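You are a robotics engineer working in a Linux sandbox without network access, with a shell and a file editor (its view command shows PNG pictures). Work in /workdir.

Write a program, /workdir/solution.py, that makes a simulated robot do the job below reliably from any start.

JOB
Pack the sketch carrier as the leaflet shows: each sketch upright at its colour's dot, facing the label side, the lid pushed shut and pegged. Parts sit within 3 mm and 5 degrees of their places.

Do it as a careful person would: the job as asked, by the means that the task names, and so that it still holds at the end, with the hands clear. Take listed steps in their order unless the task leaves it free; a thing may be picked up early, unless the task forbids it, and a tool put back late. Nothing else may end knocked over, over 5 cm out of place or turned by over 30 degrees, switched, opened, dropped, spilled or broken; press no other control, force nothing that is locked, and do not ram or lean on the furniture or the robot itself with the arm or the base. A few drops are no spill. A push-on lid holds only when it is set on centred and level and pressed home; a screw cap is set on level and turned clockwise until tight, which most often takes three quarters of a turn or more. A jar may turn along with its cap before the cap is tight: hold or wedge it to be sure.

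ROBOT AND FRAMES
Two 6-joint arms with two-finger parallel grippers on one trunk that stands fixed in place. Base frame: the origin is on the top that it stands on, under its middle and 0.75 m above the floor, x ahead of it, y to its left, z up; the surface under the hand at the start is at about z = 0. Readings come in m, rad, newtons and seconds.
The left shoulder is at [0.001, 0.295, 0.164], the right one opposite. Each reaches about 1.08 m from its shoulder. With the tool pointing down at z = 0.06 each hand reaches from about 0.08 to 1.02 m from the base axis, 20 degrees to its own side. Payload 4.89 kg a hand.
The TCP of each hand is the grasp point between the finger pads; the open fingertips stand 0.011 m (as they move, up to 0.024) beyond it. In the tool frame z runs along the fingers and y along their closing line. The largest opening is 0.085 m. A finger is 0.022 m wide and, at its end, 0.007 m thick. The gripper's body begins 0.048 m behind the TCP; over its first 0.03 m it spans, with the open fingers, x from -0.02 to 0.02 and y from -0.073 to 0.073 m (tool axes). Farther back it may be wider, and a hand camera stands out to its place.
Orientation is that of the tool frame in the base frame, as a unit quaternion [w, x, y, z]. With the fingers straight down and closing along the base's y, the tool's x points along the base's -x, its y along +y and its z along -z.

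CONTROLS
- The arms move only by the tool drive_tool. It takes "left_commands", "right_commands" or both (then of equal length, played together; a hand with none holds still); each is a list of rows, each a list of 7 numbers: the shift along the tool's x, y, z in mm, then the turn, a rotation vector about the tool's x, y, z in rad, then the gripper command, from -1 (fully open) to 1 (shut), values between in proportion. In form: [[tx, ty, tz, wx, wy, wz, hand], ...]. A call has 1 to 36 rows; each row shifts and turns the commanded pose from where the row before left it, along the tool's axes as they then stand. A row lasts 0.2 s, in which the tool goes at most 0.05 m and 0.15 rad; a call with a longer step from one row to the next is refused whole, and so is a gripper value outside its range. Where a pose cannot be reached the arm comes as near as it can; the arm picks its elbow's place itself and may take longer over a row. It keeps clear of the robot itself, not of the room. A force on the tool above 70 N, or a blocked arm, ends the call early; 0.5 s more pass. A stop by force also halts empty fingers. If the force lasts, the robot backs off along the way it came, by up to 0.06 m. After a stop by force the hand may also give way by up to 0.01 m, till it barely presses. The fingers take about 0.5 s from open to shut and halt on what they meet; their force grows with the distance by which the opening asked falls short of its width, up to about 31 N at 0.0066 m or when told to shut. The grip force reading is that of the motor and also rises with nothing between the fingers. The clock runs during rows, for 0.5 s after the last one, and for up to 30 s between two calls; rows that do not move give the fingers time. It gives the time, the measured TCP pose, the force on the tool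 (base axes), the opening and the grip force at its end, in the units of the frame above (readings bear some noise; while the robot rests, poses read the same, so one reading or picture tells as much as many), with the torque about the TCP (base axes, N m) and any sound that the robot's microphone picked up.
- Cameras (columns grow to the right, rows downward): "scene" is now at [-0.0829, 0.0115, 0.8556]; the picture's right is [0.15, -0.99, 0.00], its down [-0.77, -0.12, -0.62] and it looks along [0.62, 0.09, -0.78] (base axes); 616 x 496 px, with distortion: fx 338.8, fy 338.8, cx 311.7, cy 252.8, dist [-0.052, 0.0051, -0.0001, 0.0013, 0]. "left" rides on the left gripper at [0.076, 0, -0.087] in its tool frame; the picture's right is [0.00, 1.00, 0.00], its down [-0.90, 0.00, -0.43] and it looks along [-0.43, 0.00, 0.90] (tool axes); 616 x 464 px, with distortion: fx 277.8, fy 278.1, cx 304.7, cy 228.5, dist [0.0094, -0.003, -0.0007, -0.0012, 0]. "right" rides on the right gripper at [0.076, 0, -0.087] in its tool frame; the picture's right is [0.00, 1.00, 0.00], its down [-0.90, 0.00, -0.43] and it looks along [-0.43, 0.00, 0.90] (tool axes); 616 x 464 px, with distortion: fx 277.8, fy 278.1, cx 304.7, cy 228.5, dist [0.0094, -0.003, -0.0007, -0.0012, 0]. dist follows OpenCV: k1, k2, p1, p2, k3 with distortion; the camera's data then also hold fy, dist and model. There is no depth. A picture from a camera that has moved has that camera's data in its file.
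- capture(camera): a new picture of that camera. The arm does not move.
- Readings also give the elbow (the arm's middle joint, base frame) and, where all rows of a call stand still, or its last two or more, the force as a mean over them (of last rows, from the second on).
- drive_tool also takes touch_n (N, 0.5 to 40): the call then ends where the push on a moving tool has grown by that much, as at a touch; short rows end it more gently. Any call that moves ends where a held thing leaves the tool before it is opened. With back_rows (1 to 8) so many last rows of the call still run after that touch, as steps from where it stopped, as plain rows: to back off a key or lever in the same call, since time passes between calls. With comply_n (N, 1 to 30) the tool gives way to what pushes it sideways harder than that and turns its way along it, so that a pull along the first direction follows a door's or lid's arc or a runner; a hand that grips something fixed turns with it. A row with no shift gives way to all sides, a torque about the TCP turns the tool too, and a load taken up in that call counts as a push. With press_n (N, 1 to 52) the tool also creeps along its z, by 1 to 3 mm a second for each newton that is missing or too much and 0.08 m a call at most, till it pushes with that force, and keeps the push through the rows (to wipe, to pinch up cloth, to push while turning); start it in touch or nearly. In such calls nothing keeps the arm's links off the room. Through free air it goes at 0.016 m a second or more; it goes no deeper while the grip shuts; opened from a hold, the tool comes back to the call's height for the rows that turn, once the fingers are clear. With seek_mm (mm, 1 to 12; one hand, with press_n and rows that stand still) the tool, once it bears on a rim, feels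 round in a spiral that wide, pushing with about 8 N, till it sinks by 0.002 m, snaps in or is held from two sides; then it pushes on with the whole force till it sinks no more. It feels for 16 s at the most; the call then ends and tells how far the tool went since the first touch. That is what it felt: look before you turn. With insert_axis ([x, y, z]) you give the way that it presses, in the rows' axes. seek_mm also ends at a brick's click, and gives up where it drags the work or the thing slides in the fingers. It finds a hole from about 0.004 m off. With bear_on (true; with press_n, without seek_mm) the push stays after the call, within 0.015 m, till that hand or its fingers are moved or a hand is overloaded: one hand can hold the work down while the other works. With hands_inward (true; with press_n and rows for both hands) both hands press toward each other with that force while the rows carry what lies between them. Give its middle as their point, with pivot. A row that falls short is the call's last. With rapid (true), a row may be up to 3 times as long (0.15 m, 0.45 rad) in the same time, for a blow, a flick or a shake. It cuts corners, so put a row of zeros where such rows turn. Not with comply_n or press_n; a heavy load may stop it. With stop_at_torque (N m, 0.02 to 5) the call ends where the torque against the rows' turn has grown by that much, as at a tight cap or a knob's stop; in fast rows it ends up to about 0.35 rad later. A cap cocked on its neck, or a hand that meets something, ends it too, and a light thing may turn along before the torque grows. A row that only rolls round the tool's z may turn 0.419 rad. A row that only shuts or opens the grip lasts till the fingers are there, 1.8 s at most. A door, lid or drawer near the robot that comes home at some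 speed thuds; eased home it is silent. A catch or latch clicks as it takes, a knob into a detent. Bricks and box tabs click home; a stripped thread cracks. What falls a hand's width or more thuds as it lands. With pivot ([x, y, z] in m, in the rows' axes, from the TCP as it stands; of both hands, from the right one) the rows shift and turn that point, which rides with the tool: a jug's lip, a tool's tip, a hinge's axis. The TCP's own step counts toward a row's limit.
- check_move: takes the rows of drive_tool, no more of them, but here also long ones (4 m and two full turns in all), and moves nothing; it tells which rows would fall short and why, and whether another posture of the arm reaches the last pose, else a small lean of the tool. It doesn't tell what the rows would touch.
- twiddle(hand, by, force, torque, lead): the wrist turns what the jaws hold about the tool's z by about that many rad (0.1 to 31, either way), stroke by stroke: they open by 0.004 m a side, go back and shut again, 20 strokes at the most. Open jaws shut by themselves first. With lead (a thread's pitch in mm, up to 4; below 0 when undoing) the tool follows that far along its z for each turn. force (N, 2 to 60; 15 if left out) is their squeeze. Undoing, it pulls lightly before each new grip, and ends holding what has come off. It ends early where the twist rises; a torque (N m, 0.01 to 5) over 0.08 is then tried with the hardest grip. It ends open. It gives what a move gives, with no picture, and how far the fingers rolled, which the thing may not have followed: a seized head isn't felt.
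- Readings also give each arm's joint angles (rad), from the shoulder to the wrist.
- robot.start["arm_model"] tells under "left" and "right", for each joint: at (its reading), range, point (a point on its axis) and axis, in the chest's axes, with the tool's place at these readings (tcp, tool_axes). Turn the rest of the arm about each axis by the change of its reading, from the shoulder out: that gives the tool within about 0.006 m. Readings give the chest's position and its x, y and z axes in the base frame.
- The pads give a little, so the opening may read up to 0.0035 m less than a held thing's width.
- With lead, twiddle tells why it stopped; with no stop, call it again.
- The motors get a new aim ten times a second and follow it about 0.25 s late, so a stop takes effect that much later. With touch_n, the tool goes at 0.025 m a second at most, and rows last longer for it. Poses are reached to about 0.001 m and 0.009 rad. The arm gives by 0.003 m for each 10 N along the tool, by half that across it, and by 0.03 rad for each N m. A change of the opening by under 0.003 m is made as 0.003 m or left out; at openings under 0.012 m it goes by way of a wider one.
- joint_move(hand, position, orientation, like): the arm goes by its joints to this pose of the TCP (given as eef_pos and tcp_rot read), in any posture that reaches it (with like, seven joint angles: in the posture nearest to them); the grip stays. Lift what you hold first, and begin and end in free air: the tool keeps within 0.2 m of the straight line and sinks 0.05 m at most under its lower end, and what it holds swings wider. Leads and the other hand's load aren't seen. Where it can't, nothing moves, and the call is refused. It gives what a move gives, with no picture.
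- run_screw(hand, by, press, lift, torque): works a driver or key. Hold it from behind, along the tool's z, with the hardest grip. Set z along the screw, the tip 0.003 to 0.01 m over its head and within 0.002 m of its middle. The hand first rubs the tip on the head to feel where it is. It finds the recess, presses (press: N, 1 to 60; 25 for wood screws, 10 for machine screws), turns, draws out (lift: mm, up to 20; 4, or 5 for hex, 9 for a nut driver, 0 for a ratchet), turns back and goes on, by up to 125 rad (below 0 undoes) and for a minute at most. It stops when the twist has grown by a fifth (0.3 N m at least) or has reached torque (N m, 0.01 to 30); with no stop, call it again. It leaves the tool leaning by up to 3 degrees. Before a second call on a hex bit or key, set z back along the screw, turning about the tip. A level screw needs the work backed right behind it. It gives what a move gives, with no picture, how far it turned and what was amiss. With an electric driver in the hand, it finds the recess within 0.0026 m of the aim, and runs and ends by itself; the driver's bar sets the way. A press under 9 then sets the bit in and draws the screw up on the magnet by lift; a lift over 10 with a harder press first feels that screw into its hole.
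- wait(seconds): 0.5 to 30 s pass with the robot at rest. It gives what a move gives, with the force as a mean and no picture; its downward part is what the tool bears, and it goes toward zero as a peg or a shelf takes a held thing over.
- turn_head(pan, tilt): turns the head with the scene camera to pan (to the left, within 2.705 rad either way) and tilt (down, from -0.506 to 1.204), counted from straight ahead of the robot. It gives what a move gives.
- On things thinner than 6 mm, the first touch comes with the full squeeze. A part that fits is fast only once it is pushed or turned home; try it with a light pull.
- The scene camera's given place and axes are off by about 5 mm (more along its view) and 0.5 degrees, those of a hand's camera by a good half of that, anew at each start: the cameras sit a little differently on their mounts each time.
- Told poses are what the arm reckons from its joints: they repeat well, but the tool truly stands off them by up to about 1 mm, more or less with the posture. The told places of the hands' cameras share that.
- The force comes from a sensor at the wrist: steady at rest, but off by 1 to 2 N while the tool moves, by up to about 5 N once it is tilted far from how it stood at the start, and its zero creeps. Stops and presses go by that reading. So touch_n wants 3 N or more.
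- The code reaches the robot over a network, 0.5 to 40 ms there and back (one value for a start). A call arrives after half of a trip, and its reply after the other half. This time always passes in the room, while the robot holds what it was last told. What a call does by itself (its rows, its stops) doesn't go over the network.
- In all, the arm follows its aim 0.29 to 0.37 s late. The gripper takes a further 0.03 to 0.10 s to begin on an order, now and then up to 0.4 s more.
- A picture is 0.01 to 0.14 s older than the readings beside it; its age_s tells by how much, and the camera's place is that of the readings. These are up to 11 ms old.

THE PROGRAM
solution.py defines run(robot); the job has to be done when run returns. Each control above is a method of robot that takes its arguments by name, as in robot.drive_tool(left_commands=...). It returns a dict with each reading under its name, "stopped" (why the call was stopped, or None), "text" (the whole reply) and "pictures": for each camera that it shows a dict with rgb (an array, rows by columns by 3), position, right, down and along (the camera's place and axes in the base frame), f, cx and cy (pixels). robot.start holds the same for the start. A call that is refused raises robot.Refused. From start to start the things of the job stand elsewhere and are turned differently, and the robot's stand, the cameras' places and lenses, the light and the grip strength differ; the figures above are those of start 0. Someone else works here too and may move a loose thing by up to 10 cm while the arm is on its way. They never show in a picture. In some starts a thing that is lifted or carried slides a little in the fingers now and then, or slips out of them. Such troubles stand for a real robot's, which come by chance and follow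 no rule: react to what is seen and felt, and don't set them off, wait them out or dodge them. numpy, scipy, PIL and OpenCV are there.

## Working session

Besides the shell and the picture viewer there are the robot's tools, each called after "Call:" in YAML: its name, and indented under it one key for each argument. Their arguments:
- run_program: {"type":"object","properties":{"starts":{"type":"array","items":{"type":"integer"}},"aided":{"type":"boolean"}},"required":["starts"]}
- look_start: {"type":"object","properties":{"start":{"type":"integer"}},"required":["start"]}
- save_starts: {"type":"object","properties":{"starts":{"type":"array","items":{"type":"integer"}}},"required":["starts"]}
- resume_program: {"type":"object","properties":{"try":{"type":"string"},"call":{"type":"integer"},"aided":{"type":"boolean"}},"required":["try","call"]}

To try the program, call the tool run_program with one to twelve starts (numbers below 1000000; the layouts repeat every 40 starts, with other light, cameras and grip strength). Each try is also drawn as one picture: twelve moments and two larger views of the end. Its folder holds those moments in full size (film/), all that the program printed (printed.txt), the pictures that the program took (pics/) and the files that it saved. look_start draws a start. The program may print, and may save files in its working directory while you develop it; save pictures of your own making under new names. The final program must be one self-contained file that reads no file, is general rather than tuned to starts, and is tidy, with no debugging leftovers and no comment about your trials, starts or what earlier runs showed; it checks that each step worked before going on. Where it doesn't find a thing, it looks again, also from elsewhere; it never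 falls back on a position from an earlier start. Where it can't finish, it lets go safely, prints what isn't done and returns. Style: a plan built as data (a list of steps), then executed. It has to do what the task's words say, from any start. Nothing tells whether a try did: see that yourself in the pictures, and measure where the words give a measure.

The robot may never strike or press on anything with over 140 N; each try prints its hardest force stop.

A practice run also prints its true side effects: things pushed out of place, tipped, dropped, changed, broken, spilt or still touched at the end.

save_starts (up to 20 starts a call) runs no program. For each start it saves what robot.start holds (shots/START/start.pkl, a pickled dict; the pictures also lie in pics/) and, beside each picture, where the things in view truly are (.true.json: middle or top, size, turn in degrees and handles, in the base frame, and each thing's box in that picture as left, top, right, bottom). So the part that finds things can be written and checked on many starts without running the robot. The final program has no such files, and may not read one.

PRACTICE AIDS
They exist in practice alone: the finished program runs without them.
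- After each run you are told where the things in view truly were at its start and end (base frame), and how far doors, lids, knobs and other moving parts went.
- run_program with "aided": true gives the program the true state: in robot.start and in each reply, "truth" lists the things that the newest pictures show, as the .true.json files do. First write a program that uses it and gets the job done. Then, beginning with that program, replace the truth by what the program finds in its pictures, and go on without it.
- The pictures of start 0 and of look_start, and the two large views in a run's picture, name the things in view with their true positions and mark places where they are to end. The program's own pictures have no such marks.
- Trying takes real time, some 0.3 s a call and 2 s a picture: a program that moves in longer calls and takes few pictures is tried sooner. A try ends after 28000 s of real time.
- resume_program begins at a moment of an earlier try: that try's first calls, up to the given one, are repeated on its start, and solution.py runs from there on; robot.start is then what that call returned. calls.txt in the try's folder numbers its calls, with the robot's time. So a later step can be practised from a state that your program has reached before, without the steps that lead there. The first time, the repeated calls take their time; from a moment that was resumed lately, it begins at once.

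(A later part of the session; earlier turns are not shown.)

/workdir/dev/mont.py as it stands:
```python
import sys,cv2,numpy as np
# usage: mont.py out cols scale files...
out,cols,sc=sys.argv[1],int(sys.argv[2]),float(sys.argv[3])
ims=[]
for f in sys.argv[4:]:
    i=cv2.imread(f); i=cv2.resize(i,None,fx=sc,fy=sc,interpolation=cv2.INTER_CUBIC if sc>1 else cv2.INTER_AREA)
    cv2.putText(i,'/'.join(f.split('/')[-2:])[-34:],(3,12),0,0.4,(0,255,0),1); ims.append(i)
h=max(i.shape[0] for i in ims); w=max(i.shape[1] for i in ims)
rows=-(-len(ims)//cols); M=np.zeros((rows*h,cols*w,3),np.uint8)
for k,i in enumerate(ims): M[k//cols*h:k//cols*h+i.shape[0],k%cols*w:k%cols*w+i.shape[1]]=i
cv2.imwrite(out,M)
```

View /workdir/dev/m.png

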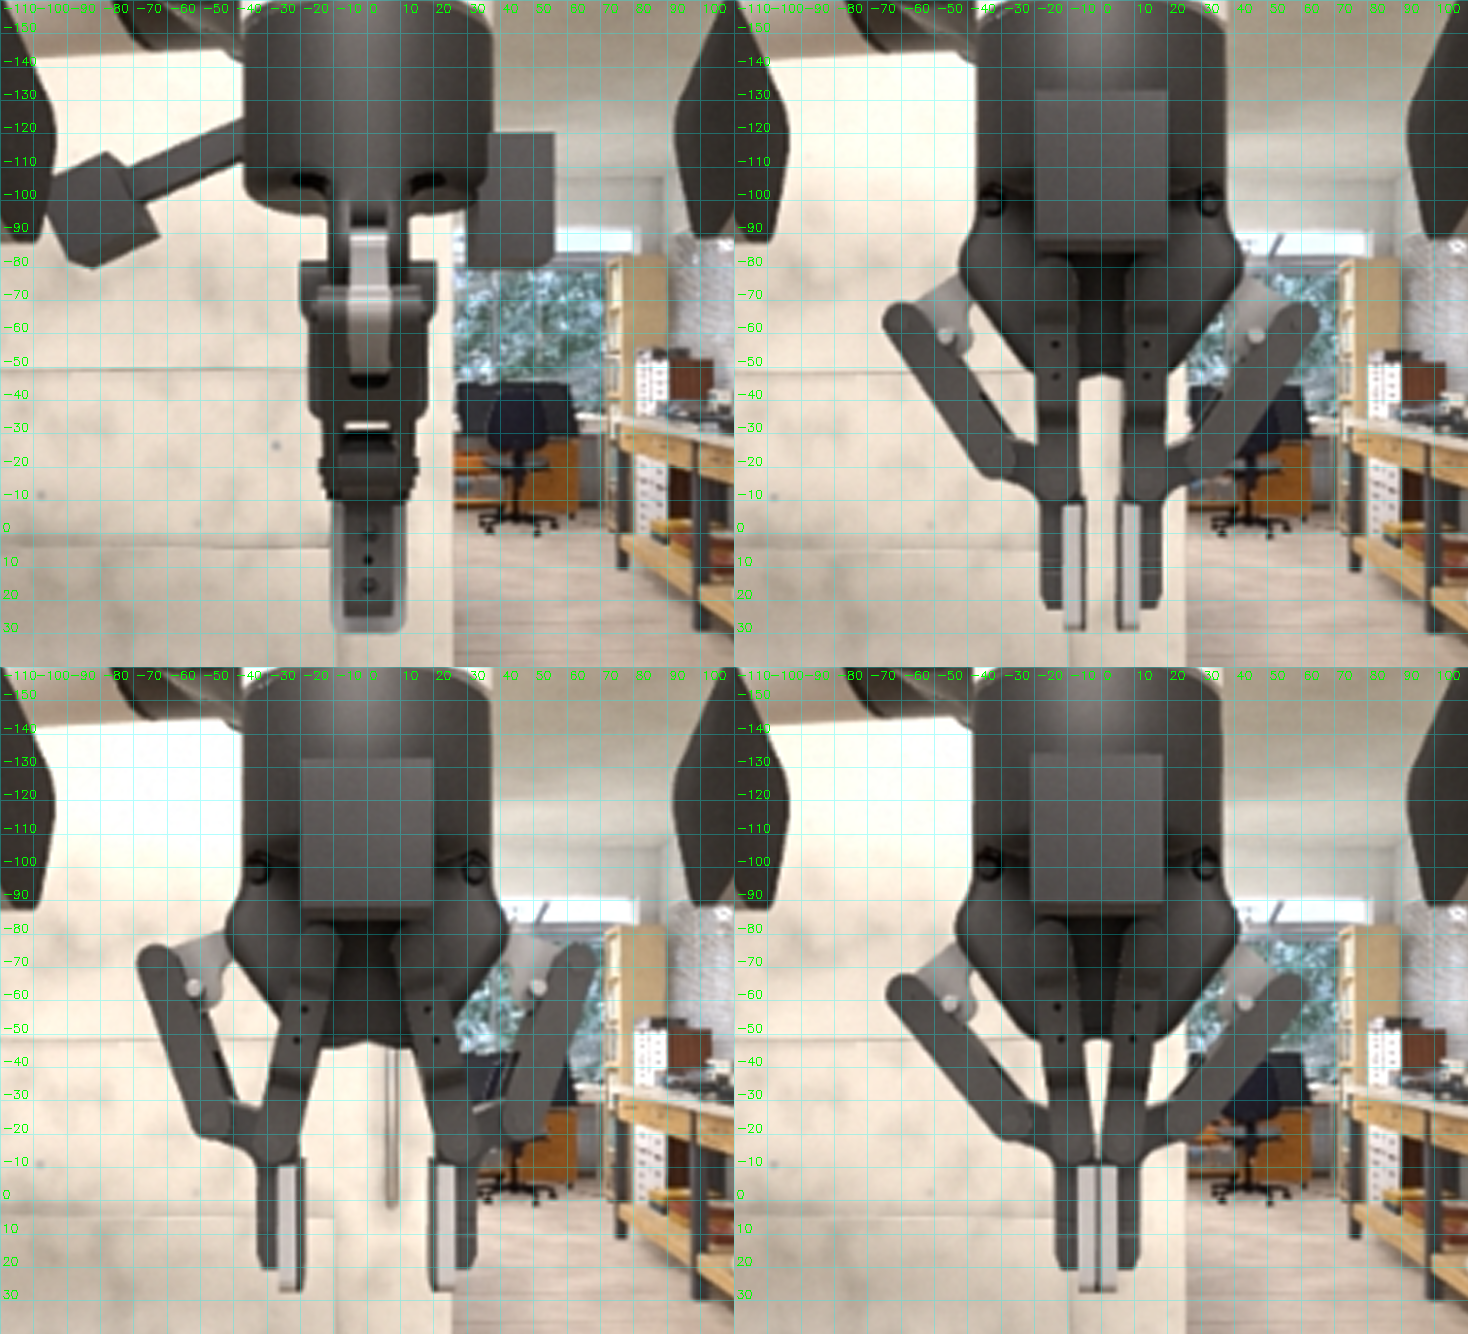

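```bash
cd /workdir; cat > dev/lib1.py <<'E'
import numpy as np, cv2, pickle, time
from scipy.spatial.transform import Rotation as Rot
def Rq(q): return Rot.from_quat([q[1],q[2],q[3],q[0]]).as_matrix()
DOWN=np.diag([-1.,1,-1])
def Rz(a): return Rot.from_euler('z',a,degrees=True).as_matrix()
def Ry(a): return Rot.from_euler('y',a,degrees=True).as_matrix()
def Rx(a): return Rot.from_euler('x',a,degrees=True).as_matrix()
CAM=np.array([0.076,0,-0.087])
def G(w): return float(np.clip(1-2*w/0.085,-1,1))
class B:
    def __init__(s,robot):
        s.r=robot; s.last=robot.start; s.g={'left':-1,'right':-1}; s.n=0
        s.cmd={h:s.pose(h) for h in s.g}
    def pose(s,h): return np.array(s.last[h+'_eef_pos']),Rq(s.last[h+'_tcp_rot'])
    def rows(s,h,p,R,g,step=0.04,turn=0.13):
        p0,R0=s.cmd[h]
        w=Rot.from_matrix(R0.T@R).as_rotvec()
        n=max(1,int(np.ceil(max(np.linalg.norm(p-p0)/step,np.linalg.norm(w)/turn))))
        out=[];Rc=R0
        for i in range(n):
            out.append([*(Rc.T@(p-p0)/n*1000),*(w/n),g]); Rc=Rc@Rot.from_rotvec(w/n).as_matrix()
        s.cmd[h]=(p,R)
        return [[float(v) for v in r] for r in out]
    def go(s,h,p=None,R=None,g=None,step=0.04,still=0,tag='',sync=False,**k):
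        p=np.array(s.cmd[h][0] if p is None else p,float)
        if R is None: R=s.cmd[h][1]
        if g is not None: s.g[h]=g
        rows=s.rows(h,p,R,s.g[h],step)+[[0,0,0,0,0,0,s.g[h]]]*still
        while rows:
            s.last=s.r.drive_tool(**{h+'_commands':rows[:36]},**k); rows=rows[36:]
            if s.last['stopped']: break
        q,Q=s.pose(h)
        if s.last['stopped'] or sync: s.cmd[h]=(q,Q)
        print(tag,h[0],np.round(p*1000,1),'e',np.round((q-p)*1000,1),'r',np.round(np.degrees(Rot.from_matrix(Q@R.T).as_rotvec()),1),'F',s.last[h+'_ft_force'],s.last[h+'_wrist_torque'],'gap',s.last[h+'_finger_gap'],s.last[h+'_grasp_force'],s.last['stopped'] or '','t',s.last['clock'],{k:v for k,v in s.last.items() if 'sound' in k or 'heard' in k} or '')
        return s.last
    def snap(s,c,name):
        r=s.r.capture(camera=c); p=r['pictures'][c]
        p=dict(p); p['rgb']=np.array(p['rgb'])
        if c!='scene': p['tcp']=s.last.get(c+'_eef_pos'); p['rot']=s.last.get(c+'_tcp_rot')
        p['truth']=r.get('truth'); s.truth={t['name']:t for t in p['truth'] or []}
        pickle.dump(p,open(name+'.pkl','wb')); cv2.imwrite(name+'.png',p['rgb'][:,:,::-1]); return p
    def look(s,h,target,yaw,pitch,dist,name):
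        R=Rz(yaw)@Ry(-(pitch-25.55))@DOWN
        along=R@np.array([-0.4313,0,0.9022])
        s.go(h,np.array(target)-along*dist-R@CAM,R,still=1)
        return s.snap(h,name)
E
cat dev/lib1.py > solution.py; cat >> solution.py <<'E'
def run(robot):
    b=B(robot)
    T={t['name']:t for t in robot.start['truth']}
    C=np.array(T['sketch carrier']['centre'])*[1,1,0]
    R=Rz(-90)@DOWN
    park={'left':C+[0,0.42,0.3],'right':C+[0,-0.33,0.3]}
    for h in park: b.go(h,park[h],R)
    prev=None
    for col,dx in [('pink',50),('yellow',30),('blue',10),('green',-10),('orange',-30),('purple',-50)]:
        S=np.array(T[col+' sea sketch']['centre'])*[1,1,0]+[0.0005,0,0]
        h='left' if S[1]>C[1] else 'right'
        b.go(h,S+[0,0,0.17],R,g=G(0.03),still=1,tag=col); b.snap(h,col+'_a')
        print(b.truth.get(col+' sea sketch'))
        b.go(h,S+[0,0,0.109],step=0.02)
        b.go(h,g=1,still=2,tag='grip'); b.snap(h,col+'_b')
        b.go(h,S+[0,0,0.24],step=0.025,tag='lift')
        D=C+[dx/1000,-0.0065,0]
        b.go(h,D+[0,0.003,0.235],still=1); b.snap(h,col+'_c'); b.snap('scene',col+'_s')
        print(b.truth.get(col+' sea sketch'))
        b.go(h,D+[0,0.003,0.098+0.1155],step=0.01,touch_n=5,tag='low')
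        b.go(h,D+[0,-0.002,0.098+0.1155],step=0.002,still=2,tag='wall')
        b.go(h,D+[0,-0.002,0.098+0.106],step=0.003,touch_n=5,tag='in')
        b.go(h,D+[0,0,0.098+0.095],step=0.003,touch_n=5,tag='in')
        b.go(h,D+[0,0,0.098+0.01],step=0.005,touch_n=6,tag='down')
        b.snap(h,col+'_d')
        print(b.truth.get(col+' sea sketch'))
        b.go(h,g=G(0.008),still=2,tag='open')
        b.go(h,D+[0,0,0.2],step=0.02,tag='up',still=1); b.snap(h,col+'_e')
        print(b.truth.get(col+' sea sketch'),b.truth.get('sketch carrier'))
        b.go(h,park[h])
    h='left'
    L=T['sliding lid']; P=np.array(L['centre'])*[1,1,0]+[0,0.02,0]
    b.go(h,P+[0,0,0.2],DOWN,g=G(0.04),still=1); b.snap(h,'lid_a')
    b.go(h,P+[0,0,0.042],step=0.02); b.snap(h,'lid_b')
    b.go(h,g=1,still=2,tag='grip')
    b.go(h,P+[0,0,0.16],step=0.025,tag='lift')
    H=lambda lead,z: C+[0,lead+0.0925,z+0.031]
    b.go(h,H(0.066,0.125),still=1); b.snap(h,'lid_c')
    b.go(h,H(0.066,0.1125),step=0.003,touch_n=4)
    for y in (0.055,0.045,0.02,-0.02,-0.06,-0.074):
        b.go(h,H(y,0.1118),step=0.004,touch_n=12,tag='slide')
        if b.last['stopped']: break
    b.snap(h,'lid_d'); print(b.truth.get('sliding lid'),b.truth.get('sketch carrier'))
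    b.go(h,g=G(0.04),still=2,tag='open')
    b.go(h,b.cmd[h][0]+[0,0,0.08]); b.go(h,park[h],R)
    h='right'
    P=np.array(T['locking peg']['centre'])*[1,1,0]
    b.go(h,P+[0,0,0.2],DOWN@Rz(180).T if 0 else Rz(0)@DOWN,g=G(0.04))
    b.go(h,C+[0,0.066,0.2],R,still=1); b.snap(h,'hole')
    b.go(h,park[h],R)
E
```

```text
(no output)
```

Call:
run_program:
  starts: [0]
  aided: true

```text
start 0: the program ran to its end; ended at 206 s after 139 calls; force stops 0; side effects: none; picture: runs/007_start0/film.png
truly, at the start (base frame, m): pink sea sketch middle [0.561, -0.22, 0.056], turned 90.0 degrees; yellow sea sketch middle [0.451, 0.355, 0.056], turned 90.0 degrees; blue sea sketch middle [0.451, -0.22, 0.056], turned 90.0 degrees; green sea sketch middle [0.561, 0.355, 0.056], turned 90.0 degrees; orange sea sketch middle [0.671, -0.22, 0.056], turned 90.0 degrees; purple sea sketch middle [0.671, 0.355, 0.056], turned 90.0 degrees; sliding lid middle [0.638, 0.186, 0.023], turned 90.0 degrees; locking peg middle [0.62, -0.08, 0.027], turned 16.0 degrees; sketch carrier middle [0.515, 0.006, 0.065], turned 90.0 degrees; sketch carrier work board middle [0.55, 0.05, 0.015], turned 90.0 degrees; sketch carrier leaflet middle [0.232, -0.02, 0.133], turned 101.0 degrees
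truly, at the end (base frame, m): pink sea sketch middle [0.565, -0.065, 0.062], turned 91.0 degrees; yellow sea sketch middle [0.545, -0.065, 0.062], turned 91.0 degrees; blue sea sketch middle [0.525, -0.066, 0.062], turned 91.0 degrees; green sea sketch middle [0.506, -0.066, 0.062], turned 91.0 degrees; orange sea sketch middle [0.485, -0.067, 0.062], turned 91.0 degrees; purple sea sketch middle [0.465, -0.066, 0.062], turned 91.0 degrees; sliding lid middle [0.515, 0.005, 0.122], turned 90.0 degrees; sketch carrier middle [0.515, -0.06, 0.065], turned 91.0 degrees
[-0.09, -0.02, -0.01] gap 0.04 0.1  t 168.7 
 l [638. 206.  42.] e [-0.3 -1.  -0.5] r [ 0.1 -0.2 -0.3] F [0.4, 0.4, 0.7] [-0.05, 0.07, 0.01] gap 0.04 0.0  t 171.0 
grip l [638. 206.  42.] e [-0.3 -1.  -0.5] r [ 0.1 -0.3 -0.3] F [0.1, -0.2, 0.5] [-0.07, 0.06, 0.04] gap 0.0179 31.0  t 172.6 
lift l [638. 206. 160.] e [-0.2 -0.7 -1. ] r [ 0.1 -0.2 -0.5] F [-0.1, 0.3, -0.3] [-0.01, -0.01, -0.03] gap 0.0179 31.4  t 174.3 
 l [515.  164.5 156. ] e [-0.7 -0.4 -0.4] r [ 0.1 -0.2 -0.5] F [0.7, 0.4, -0.6] [-0.01, 0.09, -0.01] gap 0.0179 30.6  t 176.0 
 l [515.  164.5 143.5] e [-0.9 -0.1 -0.4] r [ 0.1 -0.2 -0.5] F [0.4, 0.9, -0.1] [-0.11, 0.07, 0.01] gap 0.0179 31.0  t 177.8 
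slide l [515.  153.5 142.8] e [-0.4 -0.2 -0.5] r [ 0.1 -0.2 -0.5] F [-0.4, 0.7, -0.4] [-0.08, -0.04, -0.01] gap 0.0179 31.0  t 179.1 
slide l [515.  143.5 142.8] e [-0.6 -0.5 -0.7] r [ 0.3 -0.2 -0.3] F [0.0, 0.9, -3.0] [0.03, -0.06, 0.04] gap 0.0179 30.4  t 180.4 
slide l [515.  118.5 142.8] e [-0.4 -0.1 -1.3] r [ 0.2  0.  -0.5] F [-1.3, 1.3, -2.3] [0.22, -0.15, -0.11] gap 0.0179 31.0  t 182.6 
slide l [515.   78.5 142.8] e [-0.6  0.1 -1.1] r [ 0.2 -0.1 -0.2] F [0.5, 3.3, -2.0] [-0.03, -0.08, 0.06] gap 0.0179 30.8  t 185.5 
slide l [515.   38.5 142.8] e [-0.4  0.5 -1.5] r [ 0.1 -0.1 -0.2] F [0.4, 3.3, -2.0] [-0.05, -0.14, 0.06] gap 0.0179 30.6  t 188.2 
slide l [515.   24.5 142.8] e [-0.5  0.1 -1.3] r [ 0.1  0.  -0.3] F [0.1, 2.5, -3.4] [0.05, -0.11, 0.03] gap 0.0179 30.8  t 189.7 
{'name': 'sliding lid', 'centre': [0.515, 0.006, 0.122], 'size': [0.145, 0.144, 0.024], 'yaw': 90.0, 'tilt': 0, 'foot_top_z': [0.11, 0.135]} {'name': 'sketch carrier', 'centre': [0.515, -0.06, 0.065], 'size': [0.152, 0.152, 0.109], 'yaw': 91.0, 'tilt': 0, 'foot_top_z': [0.011, 0.12]}
open l [515.   24.5 142.8] e [-0.4  0.3 -0.3] r [ 0.1  0.  -0.3] F [0.0, 1.3, -0.3] [-0.18, -0.02, -0.01] gap 0.0403 0.0  t 191.3 
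 l [515.   24.5 222.8] e [-0.6  0.2 -0.8] r [ 0.1 -0.1 -0.3] F [0.4, 0.3, -0.1] [-0.03, 0.07, -0.01] gap 0.0403 0.1  t 192.6 
 l [515. 426. 300.] e [ 0.1 -0.3 -0.7] r [ 0.  -0.2  0.1] F [-0.1, 0.9, 0.4] [-0.12, -0.01, -0.03] gap 0.0403 0.0  t 195.9 
 r [620. -80. 200.] e [0.1 0.2 0.1] r [-0.3  0.1  0. ] F [-0.5, 0.7, -1.2] [-0.08, -0.09, -0.01] gap 0.04 0.0  t 199.2 
 r [515.  72. 200.] e [ 0.2  0.7 -0.4] r [ 0.2  0.1 -0.2] F [-0.1, 0.8, -0.6] [-0.11, -0.03, -0.01] gap 0.04 0.1  t 202.8 
 r [ 515. -324.  300.] e [-0.9  0.5 -0.2] r [ 0.  -0.2 -0.1] F [-0.4, 1.0, -0.7] [-0.13, -0.04, 0.0] gap 0.04 0.0  t 205.7
```

```bash
cd /workdir; cat runs/007_start0/printed.txt | sed "s/'size': \[[^]]*\], //g; s/'name': //g; s/'centre': //g" | cut -c1-200 | head -48;  python3 dev/mont.py dev/m.png 3 1 runs/007_start0/{pink_a,pink_c,pink_s,yellow_c,green_d,purple_e,lid_b,lid_c,lid_d}.png
```

```text
 l [515. 426. 300.] e [ 0.1 -0.2  0. ] r [-0.   0.2  0.1] F [0.4, 0.1, 0.6] [0.0, 0.04, -0.01] gap 0.0853 0.0  t 3.4 
 r [ 515. -324.  300.] e [-0.2  0.   0.2] r [ 0.2  0.  -0.1] F [0.4, 0.0, -0.3] [0.02, 0.07, -0.01] gap 0.0853 0.1  t 6.7 
pink r [ 561.5 -220.   170. ] e [0.  0.7 0.6] r [-0.   0.2 -0.1] F [-0.4, -0.2, -0.7] [0.03, -0.05, 0.0] gap 0.0299 0.1  t 8.6 
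{'pink sea sketch', [0.561, -0.22, 0.056], 'yaw': 90.0, 'tilt': 2, 'foot_top_z': [0.011, 0.101]}
 r [ 561.5 -220.   109. ] e [0.  0.5 0. ] r [ 0.1  0.1 -0.1] F [-0.2, 0.1, -0.3] [0.01, -0.03, -0.01] gap 0.0299 0.1  t 10.2 
grip r [ 561.5 -220.   109. ] e [-0.1  0.6  0. ] r [ 0.2  0.2 -0.2] F [-0.6, 0.2, 0.6] [0.0, 0.04, 0.0] gap 0.0029 25.3  t 11.7 
lift r [ 561.5 -220.   240. ] e [ 0.   0.7 -0.3] r [ 0.1  0.1 -0.2] F [0.3, 0.3, -0.9] [-0.01, 0.04, -0.02] gap 0.0029 25.7  t 13.7 
 r [565.    2.5 235. ] e [-0.   0.7  0.1] r [ 0.1  0.1 -0.2] F [-0.2, 0.0, -0.2] [0.02, -0.03, -0.01] gap 0.0029 25.6  t 15.8 
{'pink sea sketch', [0.565, 0.002, 0.182], 'yaw': 90.0, 'tilt': 0, 'foot_top_z': [0.137, 0.227]}
low r [565.    2.5 213.5] e [-0.   0.3  0.2] r [ 0.1  0.1 -0.2] F [-0.5, 1.0, 0.2] [-0.12, -0.05, -0.01] gap 0.0029 25.8  t 17.5 
wall r [565.   -2.5 213.5] e [-0.1  0.5  0.4] r [ 0.2  0.1 -0.2] F [0.0, 2.5, -0.4] [0.08, 0.02, 0.0] gap 0.0029 25.5  t 19.2 
in r [565.   -2.5 204. ] e [ 0.2  0.5 -0. ] r [ 0.1  0.1 -0.2] F [0.0, 1.3, -0.6] [-0.02, 0.04, -0.02] gap 0.0029 26.4  t 20.7 
in r [ 5.65e+02 -5.00e-01  1.93e+02] e [0.2 0.2 0. ] r [ 0.1  0.1 -0.2] F [0.5, 0.8, 0.2] [-0.09, -0.03, -0.03] gap 0.0029 25.3  t 22.2 
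down r [ 5.65e+02 -5.00e-01  1.08e+02] e [0.8 0.7 6.9] r [ 0.1  0.1 -0.2] F [0.7, 0.7, 0.7] [-0.07, 0.08, -0.02] gap 0.0029 26.3 stopped in row 17 (right hand): the force on the tool changed by as muc
{'pink sea sketch', [0.565, -0.001, 0.062], 'yaw': 90.0, 'tilt': 0, 'foot_top_z': [0.017, 0.107]}
open r [5.658e+02 2.000e-01 1.149e+02] e [-0.9 -0.4  0. ] r [0. 0. 0.] F [0.7, 0.6, -0.9] [-0.08, -0.02, -0.01] gap 0.0081 0.5  t 28.0 
up r [ 5.65e+02 -5.00e-01  2.00e+02] e [-0.6 -1.  -0.5] r [0. 0. 0.] F [-0.1, 0.8, -0.8] [-0.07, -0.01, -0.02] gap 0.0081 0.0  t 29.9 
{'pink sea sketch', [0.568, -0.001, 0.062], 'yaw': 90.0, 'tilt': 0, 'foot_top_z': [0.017, 0.107]} {'sketch carrier', [0.517, 0.004, 0.065], 'yaw': 90.0, 'tilt': 0, 'foot_top_z': [0.011, 0.12]}
 r [ 515. -324.  300.] e [-0.3 -0.2  0.6] r [ 0.1 -0.1 -0. ] F [-0.1, 0.3, -0.1] [-0.04, 0.0, 0.0] gap 0.0081 0.1  t 32.4 
yellow l [451.5 355.  170. ] e [ 0.  -0.3  0.3] r [0.2 0.2 0.2] F [0.1, 0.4, 1.1] [-0.06, 0.02, -0.01] gap 0.0304 0.1  t 34.4 
{'yellow sea sketch', [0.451, 0.355, 0.056], 'yaw': 90.0, 'tilt': 2, 'foot_top_z': [0.011, 0.101]}
 l [451.5 355.  109. ] e [ 0.  -0.1  0.2] r [0.2 0.2 0.2] F [0.1, 0.2, 0.8] [-0.03, 0.0, 0.0] gap 0.0304 0.1  t 35.9 
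grip l [451.5 355.  109. ] e [-0.1 -0.2 -0.1] r [0.2 0.2 0.2] F [-0.3, 1.0, 0.8] [-0.13, -0.03, 0.0] gap 0.0029 25.8  t 37.4 
lift l [451.5 355.  240. ] e [-0.5 -0.2 -0.2] r [0.2 0.2 0.2] F [0.8, 0.1, -0.6] [-0.01, 0.11, -0.01] gap 0.0029 25.8  t 39.4 
 l [545.    2.5 235. ] e [ 0.1  0.3 -1.8] r [0.1 0.2 0.2] F [-0.1, 0.5, -0.1] [-0.07, -0.01, -0.01] gap 0.0029 25.9  t 42.3 
{'yellow sea sketch', [0.545, 0.003, 0.18], 'yaw': 90.0, 'tilt': 0, 'foot_top_z': [0.135, 0.225]}
low l [545.    2.5 213.5] e [ 0.1  0.3 -1.5] r [0.1 0.2 0.2] F [1.0, 0.4, 0.7] [-0.05, 0.12, -0.01] gap 0.0029 25.7  t 44.0 
wall l [545.   -2.5 213.5] e [ 0.2  0.4 -1.5] r [0.2 0.3 0.2] F [0.4, 0.0, 1.0] [0.02, 0.05, 0.0] gap 0.0029 25.6  t 45.8 
in l [545.   -2.5 204. ] e [-0.1  0.4 -1.9] r [0.2 0.3 0.2] F [0.2, 0.3, -0.2] [-0.05, 0.02, 0.0] gap 0.0029 26.1  t 47.3 
in l [ 5.45e+02 -5.00e-01  1.93e+02] e [ 0.8 -0.  -1.7] r [-0.2 -0.  -0. ] F [1.7, -2.0, 2.7] [-0.11, -0.07, -0.07] gap 0.0029 26.1  t 48.8 
down l [ 5.45e+02 -5.00e-01  1.08e+02] e [0.5 0.8 6.6] r [0.2 0.2 0.1] F [0.3, 0.1, 1.7] [-0.06, -0.06, -0.03] gap 0.0029 25.3 stopped in row 17 (left hand): the force on the tool changed by as much a
{'yellow sea sketch', [0.545, 0.001, 0.062], 'yaw': 90.0, 'tilt': 0, 'foot_top_z': [0.017, 0.107]}
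open l [5.455e+02 3.000e-01 1.146e+02] e [-0.4  0.1 -0.4] r [0. 0. 0.] F [0.1, 0.7, 0.1] [-0.09, 0.01, 0.0] gap 0.0081 0.1  t 54.2 
up l [ 5.45e+02 -5.00e-01  2.00e+02] e [-0.8 -0.1  0.5] r [0. 0. 0.] F [0.4, 1.0, 0.0] [-0.14, 0.07, -0.01] gap 0.0081 0.0  t 56.1 
{'yellow sea sketch', [0.547, 0.001, 0.062], 'yaw': 90.0, 'tilt': 0, 'foot_top_z': [0.017, 0.107]} {'sketch carrier', [0.517, 0.005, 0.065], 'yaw': 90.0, 'tilt': 0, 'foot_top_z': [0.011, 0.12]}
 l [515. 426. 300.] e [-0.6  0.4  0.5] r [-0.2 -0.   0. ] F [-0.1, -0.3, -0.1] [0.06, -0.03, -0.02] gap 0.0081 0.1  t 59.1 
blue r [ 451.5 -220.   170. ] e [ 0.  -0.1  0.3] r [ 0.1  0.1 -0.2] F [-0.1, 0.6, 0.1] [-0.07, -0.02, 0.0] gap 0.0299 0.0  t 61.0 
{'blue sea sketch', [0.451, -0.22, 0.056], 'yaw': 90.0, 'tilt': 2, 'foot_top_z': [0.011, 0.101]}
 r [ 451.5 -220.   109. ] e [ 0.5 -0.2  0.7] r [ 0.1  0.1 -0.2] F [-0.2, 0.4, -0.4] [-0.03, -0.02, 0.0] gap 0.0299 0.1  t 62.6 
grip r [ 451.5 -220.   109. ] e [ 0.4 -0.2  0.7] r [ 0.1  0.2 -0.1] F [-0.9, 0.4, -0.6] [-0.02, 0.05, 0.02] gap 0.0029 26.0  t 64.1 
lift r [ 451.5 -220.   240. ] e [-0.7 -0.3  0.1] r [ 0.1  0.1 -0.2] F [-0.2, 0.2, -1.0] [-0.02, -0.01, -0.02] gap 0.0029 26.0  t 66.0 
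 r [525.    2.5 235. ] e [0.6 0.3 0.3] r [ 0.1  0.1 -0.2] F [-0.6, 0.2, -1.0] [0.0, -0.09, -0.01] gap 0.0029 25.6  t 68.2 
{'blue sea sketch', [0.525, 0.003, 0.181], 'yaw': 90.0, 'tilt': 0, 'foot_top_z': [0.136, 0.226]}
low r [525.    2.5 213.5] e [0.4 0.1 0.5] r [ 0.1  0.1 -0.2] F [-0.6, 0.5, -1.3] [-0.05, -0.08, -0.01] gap 0.0029 25.6  t 69.9 
wall r [525.   -2.5 213.5] e [0.6 0.5 0.2] r [ 0.3  0.2 -0.2] F [-0.1, 2.7, -0.1] [-0.04, 0.05, -0.01] gap 0.0029 25.6  t 71.6 
in r [525.   -2.5 204. ] e [1.  0.5 0.3] r [ 0.2  0.1 -0.2] F [-0.8, 1.3, 0.1] [0.11, -0.09, 0.0] gap 0.0029 26.3  t 73.1 
in r [ 5.25e+02 -5.00e-01  1.93e+02] e [0.4 0.1 0. ] r [-0.2 -0.3 -0. ] F [0.9, 0.5, -0.8] [-0.13, -0.16, 0.07] gap 0.0031 25.8  t 74.6 
down r [ 5.25e+02 -5.00e-01  1.08e+02] e [ 1.5 -0.4  7.2] r [-0.1 -0.1 -0.2] F [0.0, 0.7, 1.3] [-0.09, -0.11, 0.0] gap 0.0029 25.8 stopped in row 17 (right hand): the force on the tool changed by as m
```

View /workdir/dev/m.png

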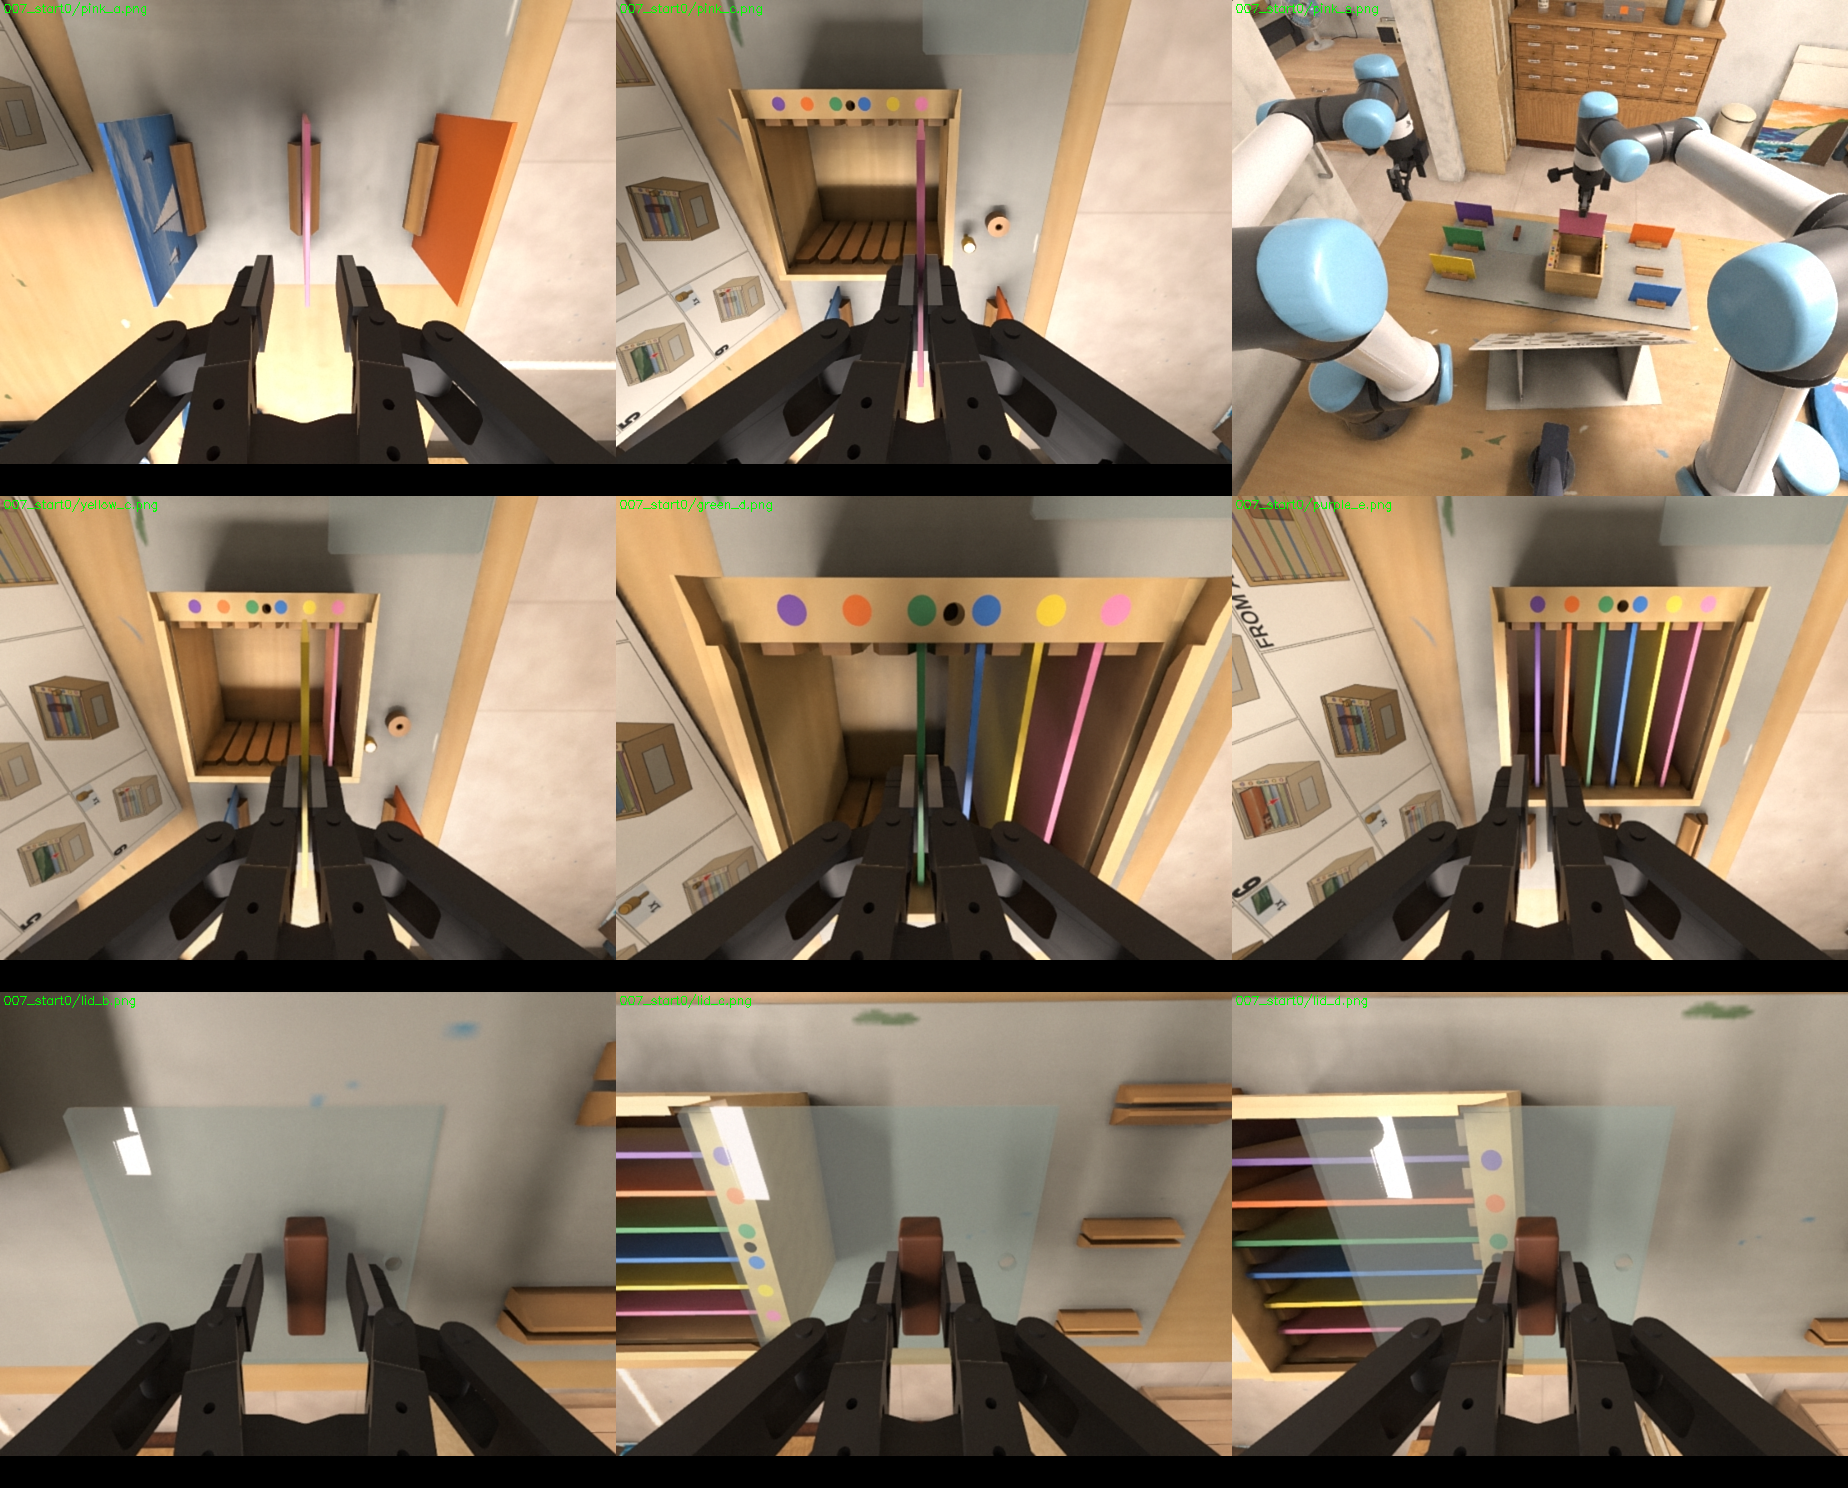

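```bash
cd /workdir; cat runs/007_start0/printed.txt | sed "s/'size': \[[^]]*\], //g; s/'name': //g; s/'centre': //g" | cut -c1-200 | sed -n 49,102p | grep -E "^(\{|open|up|down|in)"; grep -m1 -o "stopped in row.*" runs/007_start0/printed.txt; head -30 runs/007_start0/calls.txt | cut -c1-200
```

```text
{'blue sea sketch', [0.526, -0.001, 0.062], 'yaw': 90.0, 'tilt': 0, 'foot_top_z': [0.017, 0.107]}
open r [526.5  -0.9 115.2] e [-1.3 -0.2 -0.1] r [0. 0. 0.] F [0.5, 1.2, 0.1] [-0.15, 0.08, 0.01] gap 0.0081 0.0  t 80.1 
up r [ 5.25e+02 -5.00e-01  2.00e+02] e [-0.8  0.2  0. ] r [0. 0. 0.] F [0.1, 1.2, -0.6] [-0.16, 0.02, -0.01] gap 0.0081 0.0  t 82.0 
{'blue sea sketch', [0.527, -0.001, 0.062], 'yaw': 90.0, 'tilt': 0, 'foot_top_z': [0.017, 0.107]} {'sketch carrier', [0.517, 0.005, 0.065], 'yaw': 90.0, 'tilt': 0, 'foot_top_z': [0.011, 0.12]}
{'green sea sketch', [0.561, 0.355, 0.056], 'yaw': 90.0, 'tilt': 2, 'foot_top_z': [0.011, 0.101]}
{'green sea sketch', [0.504, 0.002, 0.181], 'yaw': 90.0, 'tilt': 0, 'foot_top_z': [0.136, 0.226]}
in l [505.   -2.5 204. ] e [-0.4 -0.1 -0.3] r [-0.   0.2  0.1] F [-0.1, 1.1, 0.3] [0.06, 0.0, -0.01] gap 0.0029 25.8  t 99.2 
in l [ 5.05e+02 -5.00e-01  1.93e+02] e [ 0.3 -0.6 -0.8] r [-0.2 -0.2  0.3] F [1.6, 0.2, 1.2] [-0.05, -0.25, 0.06] gap 0.0031 26.1  t 100.7 
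down l [ 5.05e+02 -5.00e-01  1.08e+02] e [ 0.4 -0.4  7.5] r [-0.2 -0.   0.1] F [1.6, 0.9, 1.5] [-0.14, 0.13, -0.01] gap 0.0029 25.6 stopped in row 17 (left hand): the force on the tool changed by as m
{'green sea sketch', [0.505, -0.001, 0.062], 'yaw': 90.0, 'tilt': 0, 'foot_top_z': [0.017, 0.107]}
open l [505.4  -0.9 115.5] e [-1.2 -0.2  0.1] r [0. 0. 0.] F [0.4, 0.8, -0.2] [-0.1, 0.07, 0.0] gap 0.0081 0.1  t 106.2 
up l [ 5.05e+02 -5.00e-01  2.00e+02] e [-0.8 -0.7  0.2] r [0. 0. 0.] F [1.1, 0.4, 1.1] [-0.03, 0.15, -0.01] gap 0.0081 0.0  t 108.1 
{'green sea sketch', [0.507, -0.001, 0.062], 'yaw': 90.0, 'tilt': 0, 'foot_top_z': [0.017, 0.107]} {'sketch carrier', [0.516, 0.005, 0.065], 'yaw': 90.0, 'tilt': 0, 'foot_top_z': [0.011, 0.12]}
{'orange sea sketch', [0.671, -0.22, 0.056], 'yaw': 90.0, 'tilt': 2, 'foot_top_z': [0.011, 0.101]}
{'orange sea sketch', [0.484, 0.002, 0.181], 'yaw': 90.0, 'tilt': 0, 'foot_top_z': [0.136, 0.226]}
in r [485.   -2.5 204. ] e [-0.2  0.8  0.4] r [ 0.  -0.2 -0.1] F [0.0, 1.4, -0.6] [-0.04, 0.0, 0.02] gap 0.0029 26.1  t 126.0 
in r [485.   -0.5 193. ] e [ 0.   0.1 -0.3] r [-0.1 -0.2 -0. ] F [0.3, -0.7, 0.5] [0.05, -0.24, 0.06] gap 0.0029 25.9  t 127.5 
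down r [485.   -0.5 108. ] e [ 0.7 -0.   7.5] r [ 0.  -0.2 -0. ] F [0.6, 0.6, 0.1] [-0.06, 0.04, 0.03] gap 0.0029 26.1 stopped in row 17 (right hand): the force on the tool changed by as much as was a
{'orange sea sketch', [0.485, -0.001, 0.062], 'yaw': 90.0, 'tilt': 0, 'foot_top_z': [0.017, 0.107]}
open r [485.7  -0.5 115.5] e [-1.2 -0.4 -0.1] r [0. 0. 0.] F [-0.1, 0.9, -0.9] [-0.12, 0.0, -0.01] gap 0.0081 0.1  t 133.0 
up r [485.   -0.5 200. ] e [-0.9  0.2 -0.2] r [0. 0. 0.] F [-0.5, -0.2, -1.0] [0.05, -0.08, -0.02] gap 0.0081 0.0  t 134.9 
{'orange sea sketch', [0.487, -0.002, 0.062], 'yaw': 90.0, 'tilt': 0, 'foot_top_z': [0.017, 0.107]} {'sketch carrier', [0.516, 0.005, 0.065], 'yaw': 90.0, 'tilt': 0, 'foot_top_z': [0.011, 0.12]}
{'purple sea sketch', [0.671, 0.355, 0.056], 'yaw': 90.0, 'tilt': 2, 'foot_top_z': [0.011, 0.101]}
{'purple sea sketch', [0.464, 0.003, 0.18], 'yaw': 90.0, 'tilt': 0, 'foot_top_z': [0.135, 0.225]}
in l [465.   -2.5 204. ] e [ 0.6 -1.2 -1.1] r [0.2 0.  0.2] F [0.2, 0.5, 1.1] [-0.07, 0.03, -0.02] gap 0.0029 25.4  t 153.1 
in l [465.   -0.5 193. ] e [ 0.5 -1.4 -0.7] r [-0.1 -0.2  0.2] F [1.0, -0.9, 2.1] [-0.21, -0.06, 0.03] gap 0.0029 26.3  t 154.6 
down l [465.   -0.5 108. ] e [ 0.4 -1.2  7.9] r [ 0.1 -0.1  0.2] F [0.7, 0.2, 1.4] [-0.02, -0.01, -0.01] gap 0.0029 25.9 stopped in row 17 (left hand): the force on the tool changed by as much as was 
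{'purple sea sketch', [0.465, 0.0, 0.062], 'yaw': 90.0, 'tilt': 0, 'foot_top_z': [0.017, 0.107]}
open l [465.4  -1.7 115.9] e [ 0.  -0.1  0. ] r [0. 0. 0.] F [0.0, -0.1, 0.6] [0.02, 0.0, -0.02] gap 0.0081 0.1  t 160.1 
up l [465.   -0.5 200. ] e [-0.6  0.7 -0.3] r [0. 0. 0.] F [-0.3, 0.6, 1.0] [-0.07, -0.03, -0.04] gap 0.0081 0.1  t 162.0 
stopped in row 17 (right hand): the force on the tool changed by as much as was asked; the commanded pose now lies on the row's line, as far along as the tool got t 26.4 
1 3.4 s drive_tool
2 6.7 s drive_tool
3 8.6 s drive_tool
4 8.6 s capture
5 10.2 s drive_tool
6 11.7 s drive_tool
7 11.7 s capture
8 13.7 s drive_tool
9 15.8 s drive_tool
10 15.8 s capture
11 15.8 s capture
12 17.5 s drive_tool
13 19.2 s drive_tool
14 20.7 s drive_tool
15 22.2 s drive_tool
16 26.4 s drive_tool
17 26.4 s capture
18 28.0 s drive_tool
19 29.9 s drive_tool
20 29.9 s capture
21 32.4 s drive_tool
22 34.4 s drive_tool
23 34.4 s capture
24 35.9 s drive_tool
25 37.4 s drive_tool
26 37.5 s capture
27 39.4 s drive_tool
28 42.3 s drive_tool
29 42.4 s capture
30 42.4 s capture
```

```bash
cd /workdir; python3 - <<'E'
s=open('dev/lib1.py').read()
s=s.replace("""        rows=s.rows(h,p,R,s.g[h],step)""","""        p0=s.cmd[h][0]
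        rows=s.rows(h,p,R,s.g[h],step)""")
s=s.replace("""        if s.last['stopped'] or sync: s.cmd[h]=(q,Q)""","""        if s.last['stopped'] and "row's line" in s.last['stopped'] and np.linalg.norm(p-p0)>0:
            u=(p-p0)/np.linalg.norm(p-p0); s.cmd[h]=(p0+u*((q-p0)@u),R)
        elif s.last['stopped'] or sync: s.cmd[h]=(q,Q)""")
s=s.replace("s.last['stopped'] or ''","(s.last['stopped'] or '').replace('the force on the tool changed by as much as was asked; the commanded pose now lies on the row\\'s line, as far along as the tool got','TOUCH')")
s=s.replace("import numpy as np, cv2, pickle, time","import numpy as np, cv2, pickle, time\nnp.set_printoptions(suppress=True)")
s+='''    def tr(s,*names):
        print('   TRUTH',[(n,s.truth[n]['centre'],s.truth[n].get('yaw'),s.truth[n].get('tilt')) for n in names if n in s.truth])
    def turn(s,h,p,y0,y1,**k):
        if abs(y1-y0)>120: s.go(h,(s.cmd[h][0]+p)/2,Rz((y0+y1)/2)@DOWN)
        return s.go(h,p,Rz(y1)@DOWN,**k)
'''
open('dev/lib1.py','w').write(s)
E
cat dev/lib1.py > solution.py; cat >> solution.py <<'E'
def run(robot):
    b=B(robot)
    T={t['name']:t for t in robot.start['truth']}
    C=np.array(T['sketch carrier']['centre'])*[1,1,0]
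    R=Rz(-90)@DOWN
    park={'left':C+[0,0.42,0.3],'right':C+[0,-0.36,0.3]}
    b.go('right',[0.5,-0.4,0.38],DOWN)
    b.go('left',[0.52,0.05,0.42],DOWN,still=1); b.snap('left','over'); b.snap('scene','over_s'); T.update(b.truth)
    for h in ('left','right'):
        P=C+[0,0.04,0.2]
        b.go(h,P+[0,0,0.1],Rz(90)@DOWN,still=1); b.snap(h,f'cal_{h}_0')
        for i,(y,t,dz) in enumerate([(90,0,0),(0,0,0),(-90,0,0),(-90,25,0),(-90,-20,0),(-90,0,0.1)]):
            b.go(h,P+[0,0,dz],Rz(y)@Ry(t)@DOWN,still=2); b.snap(h,f'cal_{h}_{i+1}')
        b.go(h,park[h],R)
    for col,dx in [('pink',50),('yellow',30),('blue',10),('green',-10),('orange',-30),('purple',-50)]:
        n=col+' sea sketch'
        S=np.array(T[n]['centre'])*[1,1,0]+[0.0005,0,0]
        h='left' if S[1]>C[1] else 'right'
        b.go(h,S+[0.03,0,0.19],R,g=G(0.04),still=1,tag=col); b.snap(h,col+'_a')
        b.tr(n)
        b.go(h,S+[0,0,0.15])
        b.go(h,S+[0,0,0.109],step=0.02)
        b.go(h,g=1,still=2,tag='grip')
        b.go(h,S+[0,0,0.24],step=0.025,tag='lift')
        D=C+[dx/1000,-0.0065,0]
        b.go(h,D+[0,0.003,0.235],still=1); b.snap(h,col+'_c')
        b.tr(n,'sketch carrier')
        if b.last[h+'_finger_gap']<0.001: print('LOST',col); b.go(h,park[h]); b.snap('scene',col+'_lost'); b.tr(n); continue
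        C=np.array(b.truth['sketch carrier']['centre'])*[1,1,0]
        t=np.array(b.truth[n]['centre'])-b.pose(h)[0]-[0,0,-0.053]
        print('   INHAND',np.round(t*1000,1),b.truth[n]['tilt'])
        if np.abs(t).max()<0.0012: t*=0
        D=C+[dx/1000,-0.0065,0]-t
        b.go(h,D+[0,0.003,0.098+0.1155],step=0.01,touch_n=5,tag='low')
        b.go(h,D+[0,-0.001,0.098+0.1155],step=0.002,tag='wall')
        b.go(h,D+[0,-0.001,0.098+0.1],step=0.003,touch_n=5,tag='in')
        b.go(h,D+[0,0,0.098+0.01],step=0.005,touch_n=6,tag='down')
        b.go(h,g=G(0.0065),still=2,tag='open')
        b.go(h,D+[0,0,0.2],step=0.02,tag='up',still=1); b.snap(h,col+'_e')
        b.tr(n,'sketch carrier'); C=np.array(b.truth['sketch carrier']['centre'])*[1,1,0]
        b.go(h,park[h])
    h='left'
    L=T['sliding lid']
    b.go(h,np.array(L['centre'])*[1,1,0]+[0,0,0.2],R,g=-1,still=1); b.snap(h,'lid_0'); b.tr('sliding lid'); L=b.truth['sliding lid']
    a=(L['yaw']-90+180)%360-180; fin=0
    if a>140: a-=360
    P=np.array(L['centre'])*[1,1,0]+Rz(a)@[0,0.02,0]
    b.turn(h,P+[0,0,0.13],-90,a,g=G(0.04),still=1); b.snap(h,'lid_a')
    b.go(h,P+[0,0,0.042],step=0.02)
    b.go(h,g=1,still=2,tag='grip'); b.snap(h,'lid_b')
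    b.go(h,P+[0,0,0.16],step=0.025,tag='lift')
    H=lambda lead,z: C+[0,lead+0.0925,z+0.031]
    b.turn(h,H(0.066,0.125),a,0,still=1); b.snap(h,'lid_c'); b.tr('sliding lid','sketch carrier')
    RB=Rz(-90)@Ry(45)@DOWN
    b.go('right',C+[0,-0.16,0.16],RB,g=-1)
    b.go('right',C+[0,-0.11,0.085],RB,still=1); b.snap('right','back_a')
    b.go('right',C+[0,-0.092,0.085],RB,step=0.003,touch_n=3,still=1,tag='back'); b.snap('right','back_b'); b.tr('sketch carrier')
    b.go(h,H(0.066,0.1112),step=0.003,touch_n=4)
    for y in (0.055,0.045,0.02,-0.02,-0.06,-0.078):
        b.go(h,H(y,0.1108),step=0.004,touch_n=12,tag='slide'); print('      R',b.last['right_ft_force'])
        if b.last['stopped']: break
    print(b.last['text'])
    b.snap(h,'lid_d'); b.tr('sliding lid','sketch carrier')
    b.go(h,g=G(0.04),still=2,tag='open')
    b.go('right',C+[0,-0.16,0.16],RB)
    b.go(h,b.cmd[h][0]+[0,0,0.08],still=1); b.snap(h,'lid_e'); b.tr('sliding lid','sketch carrier'); b.go(h,park[h],R)
    C=np.array(b.truth['sketch carrier']['centre'])*[1,1,0]
    h='right'
    b.go(h,C+[0.1,-0.1,0.25],R,g=-1,still=1); b.snap(h,'peg_0'); b.tr('locking peg'); T.update(b.truth)
    P=np.array(T['locking peg']['centre'])*[1,1,0]
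    d=(P-C)[:2]; yaw=0 if 0 else -90
    near=d[0]<0.15 and d[1]>-0.11
    RP=Rz(90)@DOWN if not near else Rz(90)@DOWN
    RP=Rz(0)@Ry(25)@DOWN if near else Rz(90)@DOWN
    back=-RP[:,2]
    head=P+[0,0,0.035]
    b.go(h,head+back*0.13,RP,g=G(0.035),still=1); b.snap(h,'peg_a')
    b.go(h,head+back*0.017,step=0.005,touch_n=5,still=1); b.snap(h,'peg_b')
    b.go(h,g=1,still=2,tag='grip')
    b.go(h,head+back*0.017+[0,0,0.14],step=0.025,tag='lift')
    Hh=C+[0,0.0655,0.024]
    b.go(h,Hh+back*0.017+[0,0,0.125],still=1); b.snap(h,'peg_c'); b.tr('locking peg','sketch carrier')
    b.go(h,Hh+back*0.017+[0,0,0.095],step=0.002,touch_n=5,tag='peg'); b.snap(h,'peg_d'); b.tr('locking peg')
    b.go(h,g=G(0.03),still=2)
    b.go(h,b.cmd[h][0]+back*0.07,still=1); b.snap(h,'peg_e'); b.tr('locking peg')
    b.go(h,park[h],R)
E
cp solution.py dev/aided1.py
```

```text
(no output)
```

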